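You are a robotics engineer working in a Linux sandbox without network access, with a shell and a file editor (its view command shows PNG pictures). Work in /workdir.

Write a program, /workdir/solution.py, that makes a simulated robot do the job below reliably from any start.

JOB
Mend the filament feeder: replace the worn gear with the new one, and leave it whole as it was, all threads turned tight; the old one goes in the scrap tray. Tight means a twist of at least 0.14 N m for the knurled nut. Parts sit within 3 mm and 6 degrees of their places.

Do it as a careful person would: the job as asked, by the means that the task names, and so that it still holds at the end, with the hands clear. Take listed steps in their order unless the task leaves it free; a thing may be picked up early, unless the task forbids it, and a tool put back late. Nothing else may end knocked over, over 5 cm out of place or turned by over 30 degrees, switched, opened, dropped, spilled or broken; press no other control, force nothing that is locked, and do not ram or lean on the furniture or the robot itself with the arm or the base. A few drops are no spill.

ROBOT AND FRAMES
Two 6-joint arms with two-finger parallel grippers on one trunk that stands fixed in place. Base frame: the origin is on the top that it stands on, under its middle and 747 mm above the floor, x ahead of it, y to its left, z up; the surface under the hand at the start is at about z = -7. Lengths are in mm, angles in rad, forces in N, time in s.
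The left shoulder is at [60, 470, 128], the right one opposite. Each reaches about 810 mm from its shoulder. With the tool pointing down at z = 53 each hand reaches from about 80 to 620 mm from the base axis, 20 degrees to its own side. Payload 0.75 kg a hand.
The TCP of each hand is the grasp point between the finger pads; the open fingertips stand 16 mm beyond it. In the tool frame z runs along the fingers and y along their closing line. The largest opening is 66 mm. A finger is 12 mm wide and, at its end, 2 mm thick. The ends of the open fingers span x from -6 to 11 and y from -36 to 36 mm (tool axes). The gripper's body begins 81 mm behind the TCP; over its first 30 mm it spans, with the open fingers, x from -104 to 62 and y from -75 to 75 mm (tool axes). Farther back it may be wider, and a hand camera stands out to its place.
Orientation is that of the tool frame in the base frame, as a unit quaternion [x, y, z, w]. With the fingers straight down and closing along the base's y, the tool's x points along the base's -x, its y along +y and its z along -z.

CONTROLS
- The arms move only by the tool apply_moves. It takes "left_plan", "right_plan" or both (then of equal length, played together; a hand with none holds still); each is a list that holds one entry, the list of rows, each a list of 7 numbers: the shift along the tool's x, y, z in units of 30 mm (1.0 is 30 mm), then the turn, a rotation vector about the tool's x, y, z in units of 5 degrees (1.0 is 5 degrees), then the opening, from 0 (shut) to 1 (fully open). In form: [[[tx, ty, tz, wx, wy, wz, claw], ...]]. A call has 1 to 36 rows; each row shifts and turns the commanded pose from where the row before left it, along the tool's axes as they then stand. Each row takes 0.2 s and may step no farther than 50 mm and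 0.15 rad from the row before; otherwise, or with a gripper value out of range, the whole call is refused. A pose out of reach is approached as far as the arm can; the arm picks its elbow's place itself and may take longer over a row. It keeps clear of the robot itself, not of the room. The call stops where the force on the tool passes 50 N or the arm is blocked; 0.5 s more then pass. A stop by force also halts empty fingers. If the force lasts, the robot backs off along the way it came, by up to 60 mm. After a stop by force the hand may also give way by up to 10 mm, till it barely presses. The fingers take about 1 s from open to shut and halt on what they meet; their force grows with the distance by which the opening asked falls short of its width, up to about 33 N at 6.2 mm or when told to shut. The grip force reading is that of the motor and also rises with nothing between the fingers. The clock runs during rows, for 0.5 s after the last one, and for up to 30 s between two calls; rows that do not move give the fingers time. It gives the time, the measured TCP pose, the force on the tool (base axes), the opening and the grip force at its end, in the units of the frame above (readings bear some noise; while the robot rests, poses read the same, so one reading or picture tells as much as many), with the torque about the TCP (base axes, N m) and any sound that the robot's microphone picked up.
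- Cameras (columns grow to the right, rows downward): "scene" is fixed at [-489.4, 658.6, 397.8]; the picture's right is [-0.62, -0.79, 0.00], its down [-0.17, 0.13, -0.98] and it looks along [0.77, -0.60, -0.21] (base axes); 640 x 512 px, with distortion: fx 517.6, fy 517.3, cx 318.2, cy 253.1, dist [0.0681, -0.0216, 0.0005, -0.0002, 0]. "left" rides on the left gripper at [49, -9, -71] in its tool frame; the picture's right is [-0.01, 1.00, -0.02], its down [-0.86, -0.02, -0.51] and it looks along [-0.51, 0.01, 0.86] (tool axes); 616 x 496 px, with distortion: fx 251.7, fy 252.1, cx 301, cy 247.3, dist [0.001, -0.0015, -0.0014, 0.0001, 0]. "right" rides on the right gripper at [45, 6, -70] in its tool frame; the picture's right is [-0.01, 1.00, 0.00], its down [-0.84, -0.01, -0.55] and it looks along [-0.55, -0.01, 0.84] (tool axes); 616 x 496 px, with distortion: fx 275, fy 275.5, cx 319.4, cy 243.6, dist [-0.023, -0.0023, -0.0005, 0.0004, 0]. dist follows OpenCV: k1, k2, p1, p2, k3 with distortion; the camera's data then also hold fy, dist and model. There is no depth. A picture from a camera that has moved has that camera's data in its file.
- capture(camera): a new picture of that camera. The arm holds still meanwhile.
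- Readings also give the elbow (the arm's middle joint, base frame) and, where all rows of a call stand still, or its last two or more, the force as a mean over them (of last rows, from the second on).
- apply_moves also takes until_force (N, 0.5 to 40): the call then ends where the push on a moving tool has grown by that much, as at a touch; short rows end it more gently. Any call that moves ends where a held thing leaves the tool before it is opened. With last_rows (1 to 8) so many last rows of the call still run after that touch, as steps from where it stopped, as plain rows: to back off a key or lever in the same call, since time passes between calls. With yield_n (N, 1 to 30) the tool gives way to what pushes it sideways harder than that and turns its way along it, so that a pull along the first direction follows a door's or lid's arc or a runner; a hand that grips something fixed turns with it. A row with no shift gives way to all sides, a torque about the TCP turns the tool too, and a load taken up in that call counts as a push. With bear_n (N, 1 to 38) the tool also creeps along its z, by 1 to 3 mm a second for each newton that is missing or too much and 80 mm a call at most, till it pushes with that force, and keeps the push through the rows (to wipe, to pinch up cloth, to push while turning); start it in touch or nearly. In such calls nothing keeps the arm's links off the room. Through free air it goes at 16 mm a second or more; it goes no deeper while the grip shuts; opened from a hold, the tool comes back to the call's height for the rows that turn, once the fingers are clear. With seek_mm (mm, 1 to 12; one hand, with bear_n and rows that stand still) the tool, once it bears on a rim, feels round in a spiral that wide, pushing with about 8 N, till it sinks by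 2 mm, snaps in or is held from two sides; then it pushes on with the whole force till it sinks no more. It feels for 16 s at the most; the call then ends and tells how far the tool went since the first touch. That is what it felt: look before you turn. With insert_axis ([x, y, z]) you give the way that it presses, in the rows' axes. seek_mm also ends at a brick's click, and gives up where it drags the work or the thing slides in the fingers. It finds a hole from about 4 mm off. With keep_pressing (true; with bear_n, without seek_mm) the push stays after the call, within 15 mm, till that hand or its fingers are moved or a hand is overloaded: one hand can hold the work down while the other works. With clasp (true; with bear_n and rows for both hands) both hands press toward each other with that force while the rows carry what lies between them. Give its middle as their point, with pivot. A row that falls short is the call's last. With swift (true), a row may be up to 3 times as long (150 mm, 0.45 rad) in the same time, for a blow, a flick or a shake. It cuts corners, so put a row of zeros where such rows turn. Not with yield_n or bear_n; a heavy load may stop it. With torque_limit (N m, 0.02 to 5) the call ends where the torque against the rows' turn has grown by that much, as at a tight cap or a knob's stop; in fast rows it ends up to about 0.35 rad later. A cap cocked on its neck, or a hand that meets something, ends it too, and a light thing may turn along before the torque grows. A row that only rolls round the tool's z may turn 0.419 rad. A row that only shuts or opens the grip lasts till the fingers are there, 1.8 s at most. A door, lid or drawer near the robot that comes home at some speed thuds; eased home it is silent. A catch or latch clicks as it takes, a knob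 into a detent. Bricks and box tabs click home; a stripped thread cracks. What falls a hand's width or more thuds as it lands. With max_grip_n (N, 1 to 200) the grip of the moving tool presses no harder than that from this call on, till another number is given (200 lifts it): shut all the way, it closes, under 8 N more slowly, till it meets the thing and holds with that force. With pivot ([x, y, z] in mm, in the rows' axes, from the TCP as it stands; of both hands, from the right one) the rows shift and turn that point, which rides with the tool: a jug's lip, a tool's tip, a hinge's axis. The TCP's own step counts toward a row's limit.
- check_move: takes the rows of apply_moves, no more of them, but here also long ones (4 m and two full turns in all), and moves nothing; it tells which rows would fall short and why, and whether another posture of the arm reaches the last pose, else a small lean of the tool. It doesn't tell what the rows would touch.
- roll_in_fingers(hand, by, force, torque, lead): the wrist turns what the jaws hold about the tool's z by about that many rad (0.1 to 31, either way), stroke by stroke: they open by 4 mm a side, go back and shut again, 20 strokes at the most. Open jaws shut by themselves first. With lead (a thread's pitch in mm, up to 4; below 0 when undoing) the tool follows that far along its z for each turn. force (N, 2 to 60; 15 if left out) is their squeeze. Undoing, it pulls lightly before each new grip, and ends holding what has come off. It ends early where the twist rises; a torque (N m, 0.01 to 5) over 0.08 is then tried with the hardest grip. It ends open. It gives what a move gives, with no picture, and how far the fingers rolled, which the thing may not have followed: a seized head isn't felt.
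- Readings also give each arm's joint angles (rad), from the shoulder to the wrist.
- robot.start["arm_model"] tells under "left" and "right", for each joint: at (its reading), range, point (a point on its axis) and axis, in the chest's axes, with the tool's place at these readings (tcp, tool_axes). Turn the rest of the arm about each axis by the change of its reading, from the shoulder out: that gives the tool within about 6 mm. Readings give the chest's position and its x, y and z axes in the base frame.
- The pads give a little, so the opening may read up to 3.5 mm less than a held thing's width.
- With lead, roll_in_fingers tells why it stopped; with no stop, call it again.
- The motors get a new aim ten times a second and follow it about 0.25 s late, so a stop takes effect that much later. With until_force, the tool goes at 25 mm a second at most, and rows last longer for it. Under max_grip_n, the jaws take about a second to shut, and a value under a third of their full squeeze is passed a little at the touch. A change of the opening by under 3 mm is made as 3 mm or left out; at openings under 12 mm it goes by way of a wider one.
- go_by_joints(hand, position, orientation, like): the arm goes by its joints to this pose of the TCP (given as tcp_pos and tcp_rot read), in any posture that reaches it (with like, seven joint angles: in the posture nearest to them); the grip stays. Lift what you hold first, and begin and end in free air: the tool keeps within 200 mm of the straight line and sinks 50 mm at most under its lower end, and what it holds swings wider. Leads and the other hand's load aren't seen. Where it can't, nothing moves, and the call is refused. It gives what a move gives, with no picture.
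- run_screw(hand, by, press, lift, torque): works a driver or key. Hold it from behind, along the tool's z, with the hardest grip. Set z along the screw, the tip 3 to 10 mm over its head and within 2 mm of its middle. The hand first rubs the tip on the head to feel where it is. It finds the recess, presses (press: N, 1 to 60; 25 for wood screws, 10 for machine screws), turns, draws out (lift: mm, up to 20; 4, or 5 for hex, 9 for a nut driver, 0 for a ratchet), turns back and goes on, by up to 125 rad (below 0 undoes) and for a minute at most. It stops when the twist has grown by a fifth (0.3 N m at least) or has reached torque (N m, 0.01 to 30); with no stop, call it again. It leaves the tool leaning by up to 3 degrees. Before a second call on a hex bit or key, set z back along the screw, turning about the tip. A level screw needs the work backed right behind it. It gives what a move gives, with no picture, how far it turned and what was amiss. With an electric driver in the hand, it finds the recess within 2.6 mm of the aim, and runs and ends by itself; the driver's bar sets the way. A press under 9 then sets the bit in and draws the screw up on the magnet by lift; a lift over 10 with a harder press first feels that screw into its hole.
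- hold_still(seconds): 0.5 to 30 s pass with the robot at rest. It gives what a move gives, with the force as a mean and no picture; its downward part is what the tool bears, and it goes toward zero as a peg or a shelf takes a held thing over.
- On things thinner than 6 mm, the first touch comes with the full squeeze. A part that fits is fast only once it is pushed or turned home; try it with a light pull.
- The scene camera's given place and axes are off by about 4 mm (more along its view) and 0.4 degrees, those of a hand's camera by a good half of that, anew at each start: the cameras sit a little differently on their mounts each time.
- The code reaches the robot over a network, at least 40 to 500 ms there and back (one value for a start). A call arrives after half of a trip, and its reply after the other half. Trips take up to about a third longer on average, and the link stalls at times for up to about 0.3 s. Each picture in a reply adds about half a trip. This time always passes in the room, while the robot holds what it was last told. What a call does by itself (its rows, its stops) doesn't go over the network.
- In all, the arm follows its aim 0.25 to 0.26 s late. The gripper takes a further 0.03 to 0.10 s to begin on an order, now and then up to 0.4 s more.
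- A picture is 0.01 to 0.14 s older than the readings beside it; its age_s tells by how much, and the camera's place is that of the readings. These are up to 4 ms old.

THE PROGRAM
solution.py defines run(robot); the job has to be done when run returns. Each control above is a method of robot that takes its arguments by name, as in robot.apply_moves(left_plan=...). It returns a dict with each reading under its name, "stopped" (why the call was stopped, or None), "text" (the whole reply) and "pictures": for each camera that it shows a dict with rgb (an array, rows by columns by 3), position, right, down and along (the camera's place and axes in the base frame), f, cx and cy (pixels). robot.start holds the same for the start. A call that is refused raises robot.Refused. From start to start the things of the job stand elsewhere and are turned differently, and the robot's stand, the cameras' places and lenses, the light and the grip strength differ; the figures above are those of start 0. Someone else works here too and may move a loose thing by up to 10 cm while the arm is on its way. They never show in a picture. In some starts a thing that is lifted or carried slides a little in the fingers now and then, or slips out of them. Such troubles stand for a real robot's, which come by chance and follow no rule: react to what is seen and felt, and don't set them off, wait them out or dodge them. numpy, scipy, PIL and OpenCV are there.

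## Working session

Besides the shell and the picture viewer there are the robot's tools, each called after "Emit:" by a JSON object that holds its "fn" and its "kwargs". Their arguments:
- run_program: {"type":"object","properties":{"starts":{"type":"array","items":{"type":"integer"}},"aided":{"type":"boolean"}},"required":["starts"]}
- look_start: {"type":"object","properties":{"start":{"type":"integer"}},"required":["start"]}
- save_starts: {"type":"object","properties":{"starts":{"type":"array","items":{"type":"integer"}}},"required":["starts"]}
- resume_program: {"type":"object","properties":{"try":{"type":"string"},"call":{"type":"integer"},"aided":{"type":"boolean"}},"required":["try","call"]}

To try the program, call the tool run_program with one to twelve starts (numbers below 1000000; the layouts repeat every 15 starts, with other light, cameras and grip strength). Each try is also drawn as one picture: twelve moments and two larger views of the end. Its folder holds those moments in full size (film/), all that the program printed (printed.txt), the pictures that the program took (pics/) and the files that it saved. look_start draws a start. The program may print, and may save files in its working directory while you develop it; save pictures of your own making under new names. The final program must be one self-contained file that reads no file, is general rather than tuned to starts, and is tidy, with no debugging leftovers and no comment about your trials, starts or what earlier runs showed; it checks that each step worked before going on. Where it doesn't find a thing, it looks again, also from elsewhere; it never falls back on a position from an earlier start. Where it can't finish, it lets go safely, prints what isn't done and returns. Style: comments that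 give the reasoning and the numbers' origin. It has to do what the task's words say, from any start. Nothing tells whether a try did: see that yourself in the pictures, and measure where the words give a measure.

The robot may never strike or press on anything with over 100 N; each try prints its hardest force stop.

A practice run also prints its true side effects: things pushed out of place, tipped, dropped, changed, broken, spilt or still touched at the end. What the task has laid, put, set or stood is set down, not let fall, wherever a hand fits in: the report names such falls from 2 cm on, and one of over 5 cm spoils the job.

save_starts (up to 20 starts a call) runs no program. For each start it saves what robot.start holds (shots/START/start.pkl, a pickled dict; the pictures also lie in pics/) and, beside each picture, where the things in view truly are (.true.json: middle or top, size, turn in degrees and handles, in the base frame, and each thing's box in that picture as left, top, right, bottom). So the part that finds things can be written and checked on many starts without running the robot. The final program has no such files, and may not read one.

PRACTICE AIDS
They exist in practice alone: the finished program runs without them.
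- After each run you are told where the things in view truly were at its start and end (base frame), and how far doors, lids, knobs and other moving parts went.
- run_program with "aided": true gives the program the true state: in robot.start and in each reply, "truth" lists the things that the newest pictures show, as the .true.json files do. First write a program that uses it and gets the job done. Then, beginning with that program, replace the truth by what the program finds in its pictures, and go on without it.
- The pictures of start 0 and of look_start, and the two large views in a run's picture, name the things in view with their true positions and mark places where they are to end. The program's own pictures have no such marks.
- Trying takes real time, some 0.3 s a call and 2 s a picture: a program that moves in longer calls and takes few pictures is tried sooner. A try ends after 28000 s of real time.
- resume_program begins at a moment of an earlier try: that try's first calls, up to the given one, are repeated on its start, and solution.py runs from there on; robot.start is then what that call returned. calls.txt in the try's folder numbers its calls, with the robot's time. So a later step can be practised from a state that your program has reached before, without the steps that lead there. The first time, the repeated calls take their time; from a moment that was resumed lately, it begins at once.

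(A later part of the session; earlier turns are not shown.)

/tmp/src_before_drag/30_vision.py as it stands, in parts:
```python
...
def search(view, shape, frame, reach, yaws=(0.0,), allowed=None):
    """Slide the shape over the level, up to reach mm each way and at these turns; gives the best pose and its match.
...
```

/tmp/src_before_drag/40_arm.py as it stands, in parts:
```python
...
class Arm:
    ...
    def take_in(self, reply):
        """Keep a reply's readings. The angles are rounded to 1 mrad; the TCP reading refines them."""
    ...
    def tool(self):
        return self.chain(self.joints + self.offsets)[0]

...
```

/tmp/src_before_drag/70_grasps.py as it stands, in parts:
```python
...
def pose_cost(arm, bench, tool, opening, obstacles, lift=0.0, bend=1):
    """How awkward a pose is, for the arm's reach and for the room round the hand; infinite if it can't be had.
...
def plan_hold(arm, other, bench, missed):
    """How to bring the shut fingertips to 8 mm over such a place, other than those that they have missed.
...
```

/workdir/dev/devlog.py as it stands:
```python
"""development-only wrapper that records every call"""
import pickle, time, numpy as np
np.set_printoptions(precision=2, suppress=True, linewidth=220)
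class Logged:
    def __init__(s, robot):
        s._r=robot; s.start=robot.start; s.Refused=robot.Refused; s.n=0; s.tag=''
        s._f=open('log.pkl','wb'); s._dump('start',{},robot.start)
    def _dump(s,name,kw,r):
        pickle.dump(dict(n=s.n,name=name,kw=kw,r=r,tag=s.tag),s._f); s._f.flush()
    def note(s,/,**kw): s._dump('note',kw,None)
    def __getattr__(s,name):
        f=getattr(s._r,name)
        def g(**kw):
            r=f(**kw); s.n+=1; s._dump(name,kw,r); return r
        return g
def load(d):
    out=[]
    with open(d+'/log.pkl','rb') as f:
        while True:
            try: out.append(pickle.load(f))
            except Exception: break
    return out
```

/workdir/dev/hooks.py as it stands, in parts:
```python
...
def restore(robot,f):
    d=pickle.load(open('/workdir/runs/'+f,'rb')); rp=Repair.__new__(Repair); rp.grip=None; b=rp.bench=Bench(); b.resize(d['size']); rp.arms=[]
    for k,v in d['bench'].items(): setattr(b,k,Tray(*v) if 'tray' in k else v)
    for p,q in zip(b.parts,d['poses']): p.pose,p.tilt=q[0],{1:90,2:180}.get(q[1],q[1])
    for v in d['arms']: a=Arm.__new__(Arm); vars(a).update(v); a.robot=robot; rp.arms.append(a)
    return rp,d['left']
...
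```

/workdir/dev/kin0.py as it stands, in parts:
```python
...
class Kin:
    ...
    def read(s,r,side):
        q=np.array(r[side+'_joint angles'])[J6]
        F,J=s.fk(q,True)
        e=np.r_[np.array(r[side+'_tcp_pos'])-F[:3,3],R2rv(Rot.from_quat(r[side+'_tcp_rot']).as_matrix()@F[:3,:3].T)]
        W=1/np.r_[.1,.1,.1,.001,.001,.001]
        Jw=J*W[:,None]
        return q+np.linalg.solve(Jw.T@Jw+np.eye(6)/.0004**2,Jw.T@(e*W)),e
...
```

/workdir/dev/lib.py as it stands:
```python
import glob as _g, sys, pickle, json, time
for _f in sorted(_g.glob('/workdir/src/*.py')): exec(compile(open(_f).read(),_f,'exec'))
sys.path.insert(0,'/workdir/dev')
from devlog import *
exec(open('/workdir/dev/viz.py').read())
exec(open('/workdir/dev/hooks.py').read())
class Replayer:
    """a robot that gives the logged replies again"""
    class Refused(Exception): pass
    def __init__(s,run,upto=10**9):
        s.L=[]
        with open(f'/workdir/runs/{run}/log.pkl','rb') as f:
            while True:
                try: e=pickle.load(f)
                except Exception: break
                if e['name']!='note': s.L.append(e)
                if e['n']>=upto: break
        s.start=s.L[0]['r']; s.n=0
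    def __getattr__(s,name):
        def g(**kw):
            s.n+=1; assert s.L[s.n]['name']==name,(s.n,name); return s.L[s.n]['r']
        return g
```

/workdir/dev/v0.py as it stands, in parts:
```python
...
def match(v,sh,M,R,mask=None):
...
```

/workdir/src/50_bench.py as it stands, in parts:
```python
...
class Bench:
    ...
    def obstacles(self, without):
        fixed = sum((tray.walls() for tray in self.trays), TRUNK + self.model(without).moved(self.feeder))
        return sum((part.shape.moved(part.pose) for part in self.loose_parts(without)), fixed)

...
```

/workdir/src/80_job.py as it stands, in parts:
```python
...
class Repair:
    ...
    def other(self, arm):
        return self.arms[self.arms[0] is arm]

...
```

```bash
cd /workdir && cat > /tmp/k.py <<'E'
exec(open('/workdir/dev/lib.py').read())
for e in load('runs/037_start164'):
    if e['name']=='note' or not 72<=e['n']<=95 or 'right_tcp_pos' not in e['r']: continue
    r=e['r']; 
    print(e['n'],e['name'][:5],[k[0]+str(len(v[0])) for k,v in e['kw'].items() if 'plan' in k],'R',r['right_tcp_pos'],r['right_ft_force'],np.round(r['right_joint angles'],2),'L',r['left_tcp_pos'],(r['stopped'] or '')[:30],r.get('heard',''),[(t['centre'],t['tilt']) for t in r.get('truth',[]) if 'feeder body' in t['name']])
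E
python /tmp/k.py; ls runs/037_start164/film
```

```text
72 apply ['l1'] R [294.1, -405.1, 308.6] [-3.8, -1.5, -4.5] [ 0.27 -0.33  0.    1.64  0.    1.86  0.27] L [133.6, 63.6, 99.1]   [([129.0, 57.0, 44.0], 0)]
73 apply ['r2'] R [294.4, -405.6, 309.0] [-3.2, -1.5, -1.9] [ 0.27 -0.33  0.    1.64  0.    1.87  0.27] L [133.6, 63.6, 99.0]   [([129.0, 57.0, 44.0], 0)]
74 go_by [] R [115.6, -89.3, 233.1] [0.8, 5.7, -0.3] [ 1.42 -0.43  0.    2.52 -0.04 -0.3   1.6 ] L [133.6, 63.6, 98.9]   [([129.0, 57.0, 44.0], 0)]
75 apply ['r16'] R [115.5, -78.2, 83.2] [-0.9, 0.9, 1.9] [ 1.43 -0.05  0.    2.52 -0.03 -0.31  1.58] L [133.6, 63.6, 98.9]   [([129.0, 57.0, 44.0], 0)]
76 apply ['r10'] R [126.3, -6.6, 24.3] [-0.9, -4.7, 3.3] [ 1.43  0.31  0.    2.28 -0.02 -0.41  1.57] L [133.6, 63.5, 98.9]   [([129.0, 57.0, 44.0], 0)]
77 apply ['r8'] R [129.3, 13.6, 20.4] [-1.7, -7.1, 2.6] [ 1.42  0.36  0.    2.21 -0.03 -0.39  1.58] L [133.6, 63.7, 98.9]   [([129.0, 57.0, 44.0], 0)]
78 apply ['r5'] R [130.0, 14.7, 21.4] [-3.2, -17.3, 31.7] [ 1.42  0.37  0.    2.21 -0.02 -0.42  1.57] L [133.7, 64.7, 99.1]   [([130.0, 59.0, 44.0], 0)]
79 apply ['r4'] R [129.7, 14.9, 21.5] [0.2, -0.5, 10.8] [ 1.43  0.37  0.    2.21 -0.02 -0.42  1.57] L [133.6, 65.0, 99.0]   [([129.0, 59.0, 44.0], 0)]
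80 apply ['r4'] R [129.0, 14.0, 20.2] [-0.3, 0.6, 15.9] [ 1.43  0.37  0.    2.21 -0.02 -0.41  1.56] L [133.6, 65.0, 99.0]   [([129.0, 59.0, 44.0], 0)]
81 apply ['r4'] R [128.6, 13.0, 19.0] [0.9, 5.1, 17.2] [ 1.43  0.37  0.    2.21 -0.02 -0.39  1.56] L [133.6, 65.0, 99.0]   [([129.0, 59.0, 44.0], 0)]
82 apply ['l4'] R [128.6, 12.6, 18.6] [0.9, 1.5, 21.2] [ 1.43  0.37  0.    2.21 -0.01 -0.39  1.55] L [133.4, 65.0, 99.0]   [([129.0, 59.0, 44.0], 0)]
83 apply ['l4'] R [128.8, 12.3, 18.6] [0.7, 0.5, 20.4] [ 1.43  0.37  0.    2.21 -0.01 -0.39  1.55] L [132.1, 64.2, 99.6]   [([128.0, 58.0, 45.0], 0)]
84 apply ['l4'] R [128.8, 12.3, 18.7] [0.0, 1.0, 20.2] [ 1.43  0.37  0.    2.21 -0.01 -0.39  1.55] L [132.5, 64.0, 100.5]   [([129.0, 58.0, 46.0], 0)]
85 apply ['l4'] R [128.7, 12.3, 18.7] [-0.6, 0.9, 19.7] [ 1.43  0.37  0.    2.21 -0.01 -0.39  1.55] L [132.8, 63.7, 100.5]   [([129.0, 58.0, 46.0], 0)]
86 apply ['l4'] R [128.7, 12.2, 18.6] [0.6, 1.0, 19.2] [ 1.43  0.37  0.    2.21 -0.01 -0.39  1.55] L [132.9, 63.6, 100.6]   [([129.0, 58.0, 46.0], 0)]
87 apply ['l4'] R [128.7, 12.2, 18.6] [1.1, 1.4, 17.7] [ 1.43  0.36  0.    2.21 -0.01 -0.39  1.55] L [133.6, 59.2, 118.9]  pop [([129.0, 56.0, 44.0], 0)]
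89 apply ['r4'] R [128.6, 12.4, 19.0] [0.4, 0.0, -1.5] [ 1.43  0.36  0.    2.21 -0.02 -0.39  1.56] L [133.6, 59.2, 118.9]   [([129.0, 56.0, 44.0], 0)]
90 apply ['r3'] R [128.3, 10.8, 24.0] [0.1, -0.1, -8.7] [ 1.43  0.34  0.    2.21 -0.01 -0.35  1.56] L [133.6, 59.2, 118.9]   [([129.0, 57.0, 44.0], 0)]
91 apply ['r11'] R [116.3, -79.5, 76.1] [0.4, 8.2, -13.5] [ 1.42 -0.03  0.    2.52 -0.02 -0.31  1.59] L [133.6, 59.2, 118.9]   [([117.0, -38.0, 69.0], 33)]
92 apply ['r6'] R [111.4, -92.6, 241.4] [-0.6, 1.3, -2.5] [ 1.43 -0.45  0.    2.53 -0.02 -0.32  1.57] L [133.6, 59.2, 118.9]   [([123.0, -27.0, 56.0], 13)]
93 go_by [] R [293.1, -404.5, 303.0] [-2.8, -0.7, -4.0] [ 0.27 -0.33  0.    1.66  0.    1.85  0.27] L [133.6, 59.2, 118.9]   [([123.0, -27.0, 56.0], 13)]
94 apply ['r2'] R [293.2, -404.5, 312.8] [-4.0, -1.4, -4.1] [ 0.28 -0.33  0.    1.62 -0.01  1.88  0.28] L [133.6, 59.2, 118.9]   [([123.0, -27.0, 56.0], 13)]
95 apply ['l3'] R [293.3, -404.6, 312.8] [-4.2, -1.6, -4.0] [ 0.28 -0.33  0.    1.62 -0.01  1.88  0.28] L [133.2, 60.4, 129.2]   [([123.0, -27.0, 56.0], 13)]
00_0s.png
01_44s.png
02_103s.png
03_162s.png
04_226s.png
05_381s.png
06_608s.png
07_844s.png
08_1040s.png
09_1217s.png
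10_1504s.png
11_1670s.png
```

```bash
cd /workdir && for f in runs/03[1-7]*/out.txt; do awk -v f=${f:5:12} '/=== carry/{c=$4" "$5} /  hold [0-9]/{print f, c, $0} /holding|MISSED/{print "      ",$0}' $f; done | sed -E 's/ +/ /g' | paste - - | cut -c1-175
```

```text
032_start102 knob aside 72 hold 8.07 (-38, -20, 54) [ 1.12 0.48 1.92 -0.01 -0.38 -1.58] 3.79	 80 holding [-34.3 -17.23 50.54] [ 1.4 -1.9 15.1]
032_start104 knob aside 72 hold 14.53 (-38, -20, 54) [ 1.4 0.29 2.29 -0.02 -0.56 1.57] 1.24	 80 holding [-33.08 -19.88 51.06] [ 1.9 6.5 15. ]
032_start105 knob aside 73 hold 5.92 (-31, 20, 54) [ 1.26 0.43 2.13 -0.69 -0.76 1.87] 4.46	 81 holding [-28.72 19.1 51.64] [ 2.5 -3.9 15.6]
032_start108 knob aside 74 hold 6.72 (22, -20, 54) [ 1.31 0.23 2.41 -0.03 -0.65 1.56] 7.12	 81 hold MISSED [ 3.44 -3.92 7.15]
032_start108 knob aside 88 hold 7.92 (-31, -20, 54) [ 1.43 0.24 2.39 -0.03 -0.64 1.56] 5.03	 96 holding [-30.35 -18.35 53.46] [ 0.9 -0.3 17.1]
032_start110 knob aside 71 hold 10.63 (36, 20, 54) [ 1.29 0.41 2.16 -0.74 -0.74 1.99] 2.46	 79 holding [34.67 19.31 54.06] [ 1.4 1.3 17.5]
032_start113 knob aside 70 hold 4.5 (22, 20, 54) [ 1.37 0.41 2.22 0.04 -0.71 1.6 ] 6.11	 78 holding [21.29 17.28 54.33] [ 0.1 -2.5 16.1]
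033_start111 knob aside 72 hold 6.15 (22, -20, 54) [ 1.57 0.34 2.39 0.61 -0.89 1.29] 6.11	 80 holding [ 21.85 -17.8 53.79] [-1.7 -5.3 19.9]
033_start112 knob aside 71 hold 5.39 (22, 20, 54) [ 1.36 0.38 2.25 -0. -0.78 1.55] 5.69	 79 holding [23.68 17.72 56.99] [ 0.6 4. 14.2]
033_start114 knob aside 71 hold 7.62 (-38, 20, 54) [ 0.96 0.46 2. -0.85 -0.56 2.08] 3.29	 79 holding [-34.78 19.12 54.6 ] [ 1. -1.9 16. ]
033_start116 knob aside 70 hold 8.44 (36, -10, 13) [ 1.31 0.39 2.17 -0.88 -0.55 2.1 ] 3.39	 78 holding [33.5 -7.03 14.6 ] [ 2.4 12.3 19.1]
033_start117 knob aside 70 hold 8.28 (-31, -20, 54) [ 1.13 0.49 1.91 -0.01 -0.38 1.57] 3.24	 78 holding [-28.03 -16.98 49.83] [ 5.6 -9.5 14.3]
033_start118 knob aside 88 hold 12.79 (36, 20, 54) [ 1.42 0.39 2.21 -0. -0.69 1.54] 3.1	 96 holding [33.32 19.68 55.4 ] [ 0.4 -4.5 15. ]
033_start119 knob aside 72 hold 15.26 (-38, 20, 54) [ 1.48 0.3 2.27 -0.01 -0.56 -1.57] 1.07	 80 holding [-33.7 20.9 52.78] [-0.3 3. 16.1]
033_start120 first nut 456 hold 5.93 (-38, 20, 54) [ 1.26 0.39 2.11 -0.8 -0.61 1.99] 4.92	 464 holding [-36.15 18.51 53.4 ] [-0.4 2.7 18.6]
033_start120 second nut 592 hold 7.65 (-38, 20, 54) [ 1.25 0.44 2.11 -0.7 -0.75 1.88] 5.62	 600 holding [-36.81 18.55 52.73] [ 0.5 -1.6 17.5]
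033_start125 knob aside 109 hold 10.21 (36, 20, 54) [ 1.28 0.42 2.15 -0.74 -0.74 1.99] 2.45	 117 holding [33.93 20.45 53.74] [-0.8 -6.5 15.5]
033_start128 knob aside 70 hold 4.67 (22, 20, 54) [ 1.37 0.4 2.22 0.04 -0.71 1.6 ] 6.11	 78 holding [21.41 18.7 52.38] [ 1.7 -1.2 15.9]
034_start136 knob aside 72 hold 9.07 (-38, 20, 54) [ 1.19 0.35 2.33 -0.61 -0.82 1.83] 3.58	 80 holding [-37.06 17.48 57.52] [ 1.2 -2.3 18.4]
034_start139 knob aside 76 hold 6.76 (-38, -20, 54) [ 1.19 0.45 2.11 -0.62 -0.77 1.88] 3.54	 84 holding [-35.32 -18.94 54.39] [ 1.1 3. 15.6]
034_start141 knob aside 71 hold 6.35 (22, -20, 54) [ 1.57 0.34 2.39 0.61 -0.89 1.29] 6.11	 79 holding [ 20.78 -17.52 52.99] [ 0.2 1.2 17.3]
034_start144 knob aside 69 hold 7.43 (-38, 20, 54) [ 0.96 0.45 2.01 -0.86 -0.56 2.08] 3.25	 77 holding [-34.77 19.47 53.41] [ 1. -5.3 16. ]
034_start146 knob aside 71 hold 8.37 (36, -10, 13) [ 1.31 0.4 2.16 -0.87 -0.54 2.09] 3.47	 79 holding [34.16 -7.01 14.46] [ 1.5 10.7 17. ]
034_start149 knob aside 93 hold 9.44 (-38, -20, 54) [ 1.09 0.4 2.08 -1.34 -0.82 2.28] 3.31	 101 holding [-33.35 -19.54 52.21] [ 2. 1.2 16.9]
035_start139 knob aside 76 hold 6.77 (-38, -20, 54) [ 1.19 0.45 2.11 -0.62 -0.78 1.88] 3.51	 84 holding [-35.25 -20.23 54.77] [ 0.3 6. 15.6]
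035_start150 knob aside 71 hold 5.83 (-31, 20, 54) [ 1.26 0.44 2.12 -0.69 -0.76 1.88] 4.5	 79 holding [-28.87 19.04 53.07] [ 0. 0.3 17.3]
035_start151 knob aside 75 hold 9.16 (-38, 20, 54) [ 1.21 0.29 2.3 -0.7 -0.66 1.94] 1.99	 83 holding [-36.27 17.86 56.2 ] [ 0.9 2.8 15.3]
035_start155 knob aside 76 hold 10.88 (36, 20, 54) [ 1.28 0.42 2.15 -0.74 -0.74 1.98] 2.45	 84 holding [35.08 18.29 55.89] [ 0.7 -5.2 18.5]
035_start157 knob aside 73 hold 5.49 (22, 20, 54) [ 1.36 0.37 2.25 -0. -0.78 1.55] 5.69	 81 holding [23.93 16.77 56.24] [-0.1 2. 16.1]
035_start158 knob aside 72 hold 4.8 (22, 20, 54) [ 1.37 0.41 2.22 0.04 -0.71 1.6 ] 6.11	 80 holding [20.69 17.12 53.06] [-0.9 -3. 17.7]
035_start160 knob aside 76 hold 6.57 (-38, 20, 54) [ 1.21 0.34 2.32 -0.62 -0.86 1.91] 3.88	 84 holding [-35.88 18.99 55.79] [-0.8 0.7 19.3]
035_start162 knob aside 73 hold 8.25 (-31, -20, 54) [ 1.13 0.48 1.91 -0.01 -0.38 1.57] 3.23	 81 holding [-27.57 -16.88 49.32] [ 1.8 -4.8 15.1]
036_start150 knob aside 71 hold 5.92 (-31, 20, 54) [ 1.26 0.43 2.12 -0.69 -0.75 1.88] 4.51	 79 holding [-29.8 17.96 52.37] [-0.3 -6.9 15.4]
036_start164 knob aside 74 hold 20.52 (-38, 20, 54) [ 1.48 0.3 2.27 -0.02 -0.55 -1.57] 1.05	 82 holding [-32.84 18.11 52.08] [-0.2 2.5 14.9]
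036_start166 knob aside 74 hold 9.05 (-38, 20, 54) [ 1.19 0.35 2.33 -0.62 -0.82 1.84] 3.6	 82 holding [-35.57 19.85 57.46] [ 1. 7.3 14.4]
036_start167 knob aside 71 hold 8.88 (-38, 20, 54) [ 0.89 0.36 2.18 -0.76 -0.64 1.99] 2.51	 79 holding [-35.93 19.36 56.01] [-0.9 -1.9 16. ]
036_start171 knob aside 69 hold 6.3 (22, -20, 54) [ 1.57 0.34 2.4 0.61 -0.89 1.29] 6.11	 77 holding [ 21.26 -17.09 52.54] [ 2.8 6.1 16. ]
037_start150 knob aside 70 hold 5.87 (-31, 20, 54) [ 1.26 0.44 2.12 -0.69 -0.75 1.88] 4.5	 78 holding [-29.35 18.91 53.2 ] [ 0.4 -3.1 17.1]
037_start164 knob aside 73 hold 14.93 (-34, -10, 13) [ 1.42 0.36 2.21 -0.02 -0.4 1.58] 2.14	 81 holding [-33.12 -8.52 16.91] [ 0.9 5.1 17.2]
037_start164 cover aside 408 hold 7.41 (36, 20, 54) [ 1.16 0.32 2.37 0.01 -0.77 1.61] 5.77	 416 holding [32.73 16.83 52.07] [ 2.8 -6.8 13.1]
037_start164 cover aside 435 hold 7.37 (36, 20, 54) [ 1.16 0.32 2.37 0.01 -0.77 1.61] 5.77	 445 holding [33.88 16.47 51.71] [ 2.7 -3.3 24.4]
037_start166 knob aside 72 hold 9.49 (-38, 20, 54) [ 1.19 0.36 2.32 -0.62 -0.82 1.84] 3.58	 80 holding [-36.8 17.67 57.85] [ 1.7 4.4 14.1]
037_start167 knob aside 70 hold 8.26 (-38, 20, 54) [ 0.89 0.36 2.18 -0.76 -0.64 1.99] 2.49	 78 holding [-36.79 19.48 54.96] [ 2.2 -3.5 15. ]
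037_start171 knob aside 69 hold 6.22 (22, -20, 54) [ 1.57 0.34 2.39 0.61 -0.89 1.29] 6.11	 77 holding [ 21.58 -17.67 53.43] [ 4.3 5.8 14.6]
```

```bash
cd /workdir && cat > dev/hold2.py <<'E'
exec(open('/workdir/dev/lib.py').read())
import re,glob,os
def cases():
    if os.path.exists('/tmp/holdcases.pkl'): return pickle.load(open('/tmp/holdcases.pkl','rb'))
    out=[]; seen=set()
    for f in sorted(glob.glob('runs/03[2-7]*/out.txt'))[::-1]:
        run=f.split('/')[1]; lay=int(run.split('start')[1])%15
        txt=open(f).read().split('\n'); want={}; cur=None
        for l in txt:
            m=re.match(r'(\d+) === carry (.*) \d+$',l)
            if m: cur=m.group(2)
            m=re.match(r'(\d+)   grip True',l)
            if m and cur in('knob aside','first nut aside','second nut aside','worn gear in the scrap tray') and (lay,cur) not in seen:
                seen.add((lay,cur)); want[int(m.group(1))]=cur
        if not want: continue
        L={e['n']:e['r'] for e in load('runs/'+run) if e['n'] in want and e['name']!='note'}
        cks=sorted(int(re.findall(r'ck(\d+)',c)[0]) for c in glob.glob(f'runs/{run}/ck*.pkl'))
        for n,cur in want.items():
            ck=[c for c in cks if c<n]
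            if not ck: seen.discard((lay,cur)); continue
            out.append((lay,cur,f'{run}/ck{ck[-1]}.pkl',{k:v for k,v in L[n].items() if k!='pictures'}))
    out.sort(key=lambda c:(c[1],c[0])); pickle.dump(out,open('/tmp/holdcases.pkl','wb')); return out
def setup(c):
    lay,cur,ck,r=c; rp,_=restore(None,ck)
    for a in rp.arms: a.take_in(r)
    work=min(rp.arms,key=lambda a:a.tool[2,3]); return rp,work,rp.other(work)
if __name__=='__main__':
    got=[]
    def LOG(*a): got.append(a)
    base=HOLDS
    for c in cases():
        if sys.argv[1] not in c[1]: continue
        rp,work,h=setup(c); s=f'{c[0]:2d} {c[1][:10]}'
        for HOLDS in (base,((38,0,97),(-38,0,97)),((22,11,84),(-19,11,84))):
            try: plan_hold(h,work,rp.bench,[]); a=got[-1]; s+=f' | {a[1]:5.1f} {a[2]} room {a[4]:.1f} j4 {a[3][4]:.2f} j5 {a[3][5]:.1f}'
            except Trouble: s+=' | none'
        print(s,flush=True)
E
export OMP_NUM_THREADS=1; time python dev/hold2.py knob
```

```text
 0 knob aside |   5.9 (-31, 20, 54) room 4.4 j4 -0.76 j5 1.9 | none |  20.1 (22, 11, 84) room -0.9 j4 -0.83 j5 0.8
 1 knob aside |   9.2 (-38, 20, 54) room 3.6 j4 -0.82 j5 1.8 | none | none
 2 knob aside |   8.5 (-38, 20, 54) room 2.5 j4 -0.64 j5 2.0 |   5.2 (-38, 0, 97) room 5.8 j4 -0.60 j5 1.5 |  12.4 (-19, -11, 84) room 0.3 j4 -0.88 j5 -0.8
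 3 knob aside |   6.8 (22, -20, 54) room 7.1 j4 -0.65 j5 1.6 | none |  10.3 (-19, -11, 84) room 0.3 j4 -0.71 j5 -0.0
 4 knob aside |   6.8 (-38, -20, 54) room 3.5 j4 -0.77 j5 1.9 | none | none
 5 knob aside |  10.7 (36, 20, 54) room 2.4 j4 -0.74 j5 2.0 | none | none
 6 knob aside |   6.3 (22, -20, 54) room 6.1 j4 -0.89 j5 1.3 | none |  12.7 (22, -11, 84) room 1.5 j4 -0.79 j5 1.2
 7 knob aside |   5.6 (22, 20, 54) room 5.7 j4 -0.79 j5 1.6 |  13.3 (38, 0, 97) room 0.3 j4 -0.62 j5 -0.0 |   9.1 (-19, 11, 84) room 5.3 j4 -0.73 j5 -1.1
 8 knob aside |   4.8 (22, 20, 54) room 6.1 j4 -0.71 j5 1.6 | none |  10.1 (22, 11, 84) room 2.2 j4 -0.60 j5 1.6
 9 knob aside |   7.5 (-38, 20, 54) room 3.2 j4 -0.56 j5 2.1 |   6.4 (-38, 0, 97) room 5.8 j4 -0.61 j5 -2.1 | none
10 knob aside |   6.6 (-38, 20, 54) room 3.9 j4 -0.86 j5 1.9 | none | none
11 knob aside |   8.3 (36, -10, 13) room 3.4 j4 -0.54 j5 2.1 | none | none
12 knob aside |   8.3 (-38, -20, 54) room 3.8 j4 -0.39 j5 -1.6 |   5.5 (-38, 0, 97) room 5.8 j4 -0.43 j5 1.6 |   6.5 (-19, -11, 84) room 4.4 j4 -0.45 j5 1.6
13 knob aside |  14.5 (36, 20, 54) room 2.0 j4 -0.76 j5 1.9 | none |  18.1 (22, 11, 84) room 0.3 j4 -0.58 j5 1.5
14 knob aside |   9.5 (-38, -20, 54) room 3.3 j4 -0.82 j5 2.3 | none | none
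real	1m14.977s
user	1m7.311s
sys	0m2.931s
```

```bash
cd /workdir && cat > /tmp/k.py <<'E'
exec(open('/workdir/dev/lib.py').read())
ims=[]
for run,n in (('037_start164',88),('036_start164',None),('033_start116',None),('033_start125',None)):
    import re
    if n is None: n=int(re.search(r'(\d+)   along',open(f'runs/{run}/out.txt').read()).group(1))
    R=Replayer(run,n); e=R.L[n]; ims.append(list(e['r']['pictures'].values())[0]['rgb'])
im=np.vstack([np.hstack(ims[:2]),np.hstack(ims[2:])]); im=(255*(im/255.)**0.6).astype(np.uint8)
cv2.imwrite('/tmp/a.png',im[...,::-1])
E
python /tmp/k.py
```

```text
(no output)
```

View /tmp/a.png

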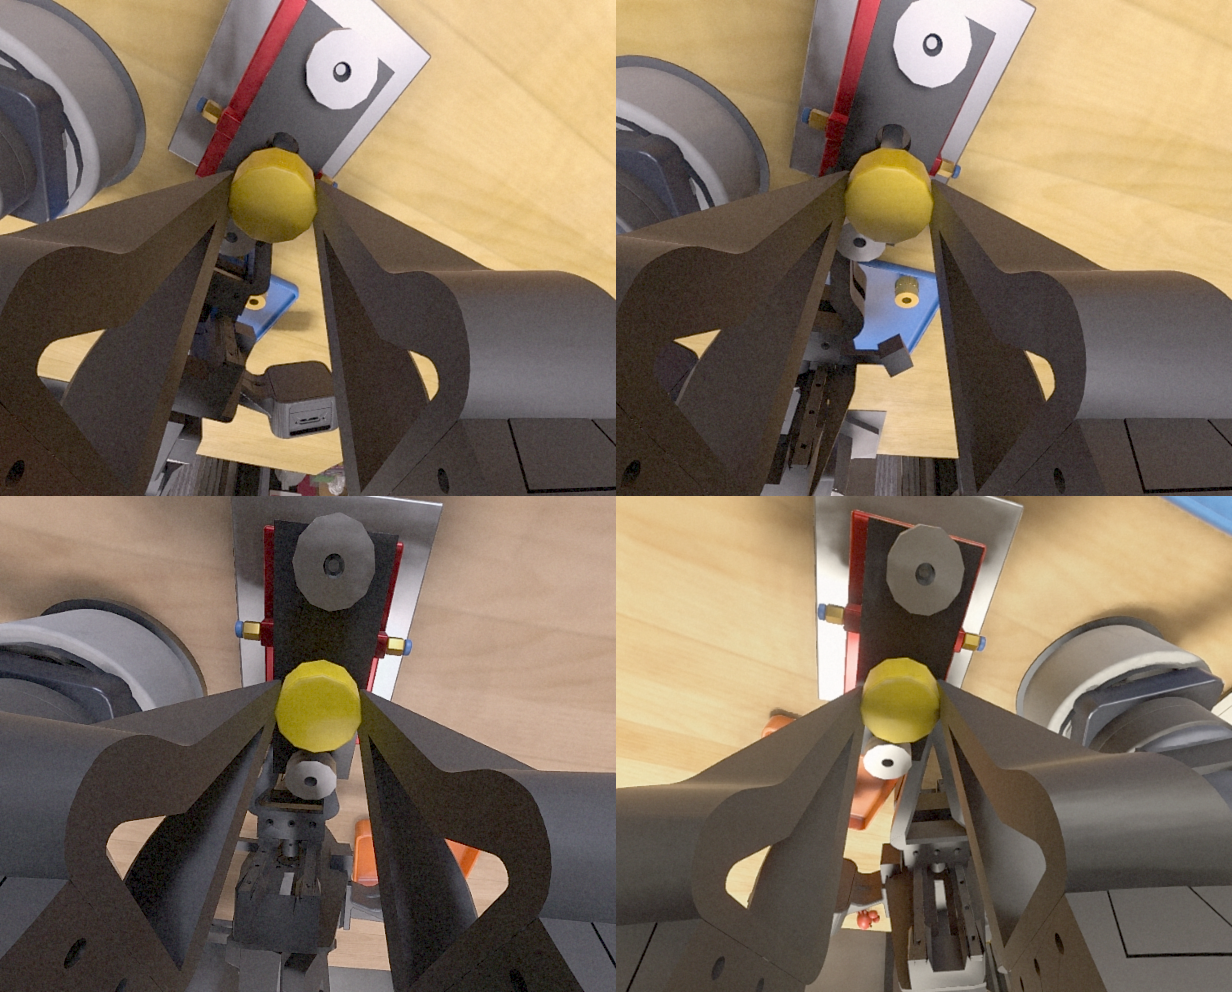

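```bash
cd /workdir && cat > dev/hold3.py <<'E'
__name__='x'; exec(open('/workdir/dev/hold2.py').read())
got=[]
def LOG(*a): got.append(a)
HOLDS=((38,0,97),(-38,0,97))
for c in cases():
    if sys.argv[1] not in c[1]: continue
    rp,work,h=setup(c); s=f'{c[0]:2d} {c[1][:6]} now {work.wrist:4.1f}:'; j0=work.joints.copy(); ob=rp.bench.obstacles(rp.bench.knob)
    for w in (-2.55,-2,-1.5,-1,0,1,1.5,2,2.55):
        work.joints=j0.copy(); work.joints[5]=work.sense*w
        pc=pose_cost(work,rp.bench,work.tool,35,ob)
        try: plan_hold(h,work,rp.bench,[]); a=got[-1]; s+=f' | {a[1]:4.1f} r{a[4]:.0f} g{pc:4.1f}'
        except Trouble: s+=f' | none    g{pc:4.1f}'
    print(s,flush=True)
E
export OMP_NUM_THREADS=1; time python dev/hold3.py knob
```

```text
 0 knob a now -0.3: |  7.0 r6 g 1.1 | 10.0 r6 g 1.3 |  9.2 r6 g 0.4 |  7.6 r6 g 0.2 | none    g 0.9 | 10.0 r6 g 1.2 |  9.2 r6 g 0.3 |  6.9 r6 g 0.6 |  7.2 r6 g 1.0
 1 knob a now  0.1: |  5.1 r6 g 1.0 |  5.5 r6 g 0.7 |  5.7 r6 g 0.4 |  5.7 r6 g 0.2 | none    g 0.0 |  5.1 r6 g 1.0 |  6.0 r6 g 1.3 |  5.6 r6 g 0.8 |  5.0 r6 g 1.1
 2 knob a now -0.3: |  5.1 r6 g 1.0 |  5.3 r6 g 0.7 |  6.7 r6 g 0.3 | none    g 0.1 |  5.2 r6 g 1.6 |  5.4 r6 g 0.6 |  5.0 r6 g 0.4 |  4.9 r6 g 0.7 |  5.0 r6 g 1.1
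 3 knob a now -0.2: |  8.0 r4 g 4.2 | 12.1 r3 g 0.7 |  8.9 r5 g 0.4 |  8.2 r6 g 0.2 | 17.9 r-1 g 0.2 | 10.2 r4 g 6.9 | 10.5 r4 g 0.4 |  7.6 r6 g 0.7 |  7.0 r6 g 1.0
 4 knob a now  0.1: |  5.9 r6 g 1.1 |  6.4 r6 g 0.7 |  6.2 r6 g 1.8 |  6.7 r6 g 2.3 | none    g 0.1 |  6.2 r6 g 0.2 |  6.3 r6 g 4.5 |  6.9 r6 g 1.8 |  5.9 r6 g 1.8
 5 knob a now -0.0: |  5.9 r6 g 1.0 |  7.0 r6 g 1.9 |  6.5 r6 g 4.3 |  6.6 r6 g 3.9 | none    g 0.0 |  6.8 r6 g 0.2 |  6.4 r6 g 3.6 |  7.3 r6 g 4.4 |  6.0 r6 g inf
 6 knob a now -0.2: |  8.8 r4 g 8.3 | 11.3 r4 g 1.5 | 12.9 r0 g 0.4 |  9.2 r6 g 0.2 | none    g 0.1 | 11.0 r5 g inf | 11.4 r3 g 0.4 |  7.2 r6 g 0.7 |  6.5 r6 g 1.0
 7 knob a now -0.7: |  6.9 r5 g 3.6 |  7.1 r6 g 0.6 |  6.4 r6 g 0.3 | 13.1 r1 g 0.1 |  6.0 r4 g 0.1 | 15.7 r0 g 0.2 |  7.2 r6 g 0.4 |  7.9 r6 g 0.7 | 13.3 r0 g 1.1
 8 knob a now  0.4: |  7.4 r5 g 1.0 |  7.3 r6 g 0.6 | 13.3 r0 g 0.4 | 12.8 r0 g 4.1 | none    g 3.8 |  9.0 r6 g 0.2 | 13.2 r0 g 0.4 | 13.5 r0 g 0.7 |  9.4 r4 g inf
 9 knob a now -0.5: |  5.1 r6 g 1.2 |  5.6 r6 g 0.7 |  7.1 r6 g 0.4 | none    g 0.2 |  5.3 r6 g 0.8 |  5.8 r6 g 0.2 |  5.0 r6 g 0.3 |  5.0 r6 g 0.6 |  5.0 r6 g 1.0
10 knob a now -0.2: |  5.5 r6 g 1.7 |  5.4 r6 g 0.7 |  5.5 r6 g 7.8 |  6.2 r6 g 0.6 | 11.0 r6 g 0.0 |  5.6 r6 g 0.7 |  5.5 r6 g 2.7 |  5.2 r6 g 0.7 |  5.1 r6 g inf
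11 knob a now -0.0: |  5.9 r6 g 1.0 |  6.7 r6 g 8.8 |  6.6 r6 g 5.7 |  6.5 r6 g 0.3 | none    g 0.0 |  6.3 r6 g 4.1 |  6.4 r6 g10.6 |  6.6 r6 g 9.9 |  5.9 r6 g 1.1
12 knob a now -0.1: |  6.2 r6 g 2.7 |  5.6 r6 g 1.6 |  5.9 r6 g 5.6 | none    g 0.1 |  6.0 r6 g 0.0 |  6.5 r6 g 2.3 |  5.1 r6 g 3.2 |  5.0 r6 g 0.7 |  5.4 r6 g 1.1
13 knob a now  0.1: |  5.9 r6 g 1.0 |  6.7 r6 g 9.2 |  6.8 r6 g 4.6 |  6.4 r6 g 0.8 | none    g 0.0 |  7.0 r6 g 0.2 |  6.4 r6 g 5.4 |  6.4 r5 g10.5 |  5.9 r6 g 1.1
14 knob a now  0.1: |  5.8 r6 g 1.0 |  6.0 r6 g 0.6 |  6.0 r6 g 2.6 |  6.0 r6 g 1.3 | none    g 0.0 |  6.0 r6 g 0.5 |  6.1 r6 g 3.2 |  6.0 r6 g 0.8 |  5.9 r6 g 2.3
real	2m10.522s
user	2m4.608s
sys	0m5.872s
```

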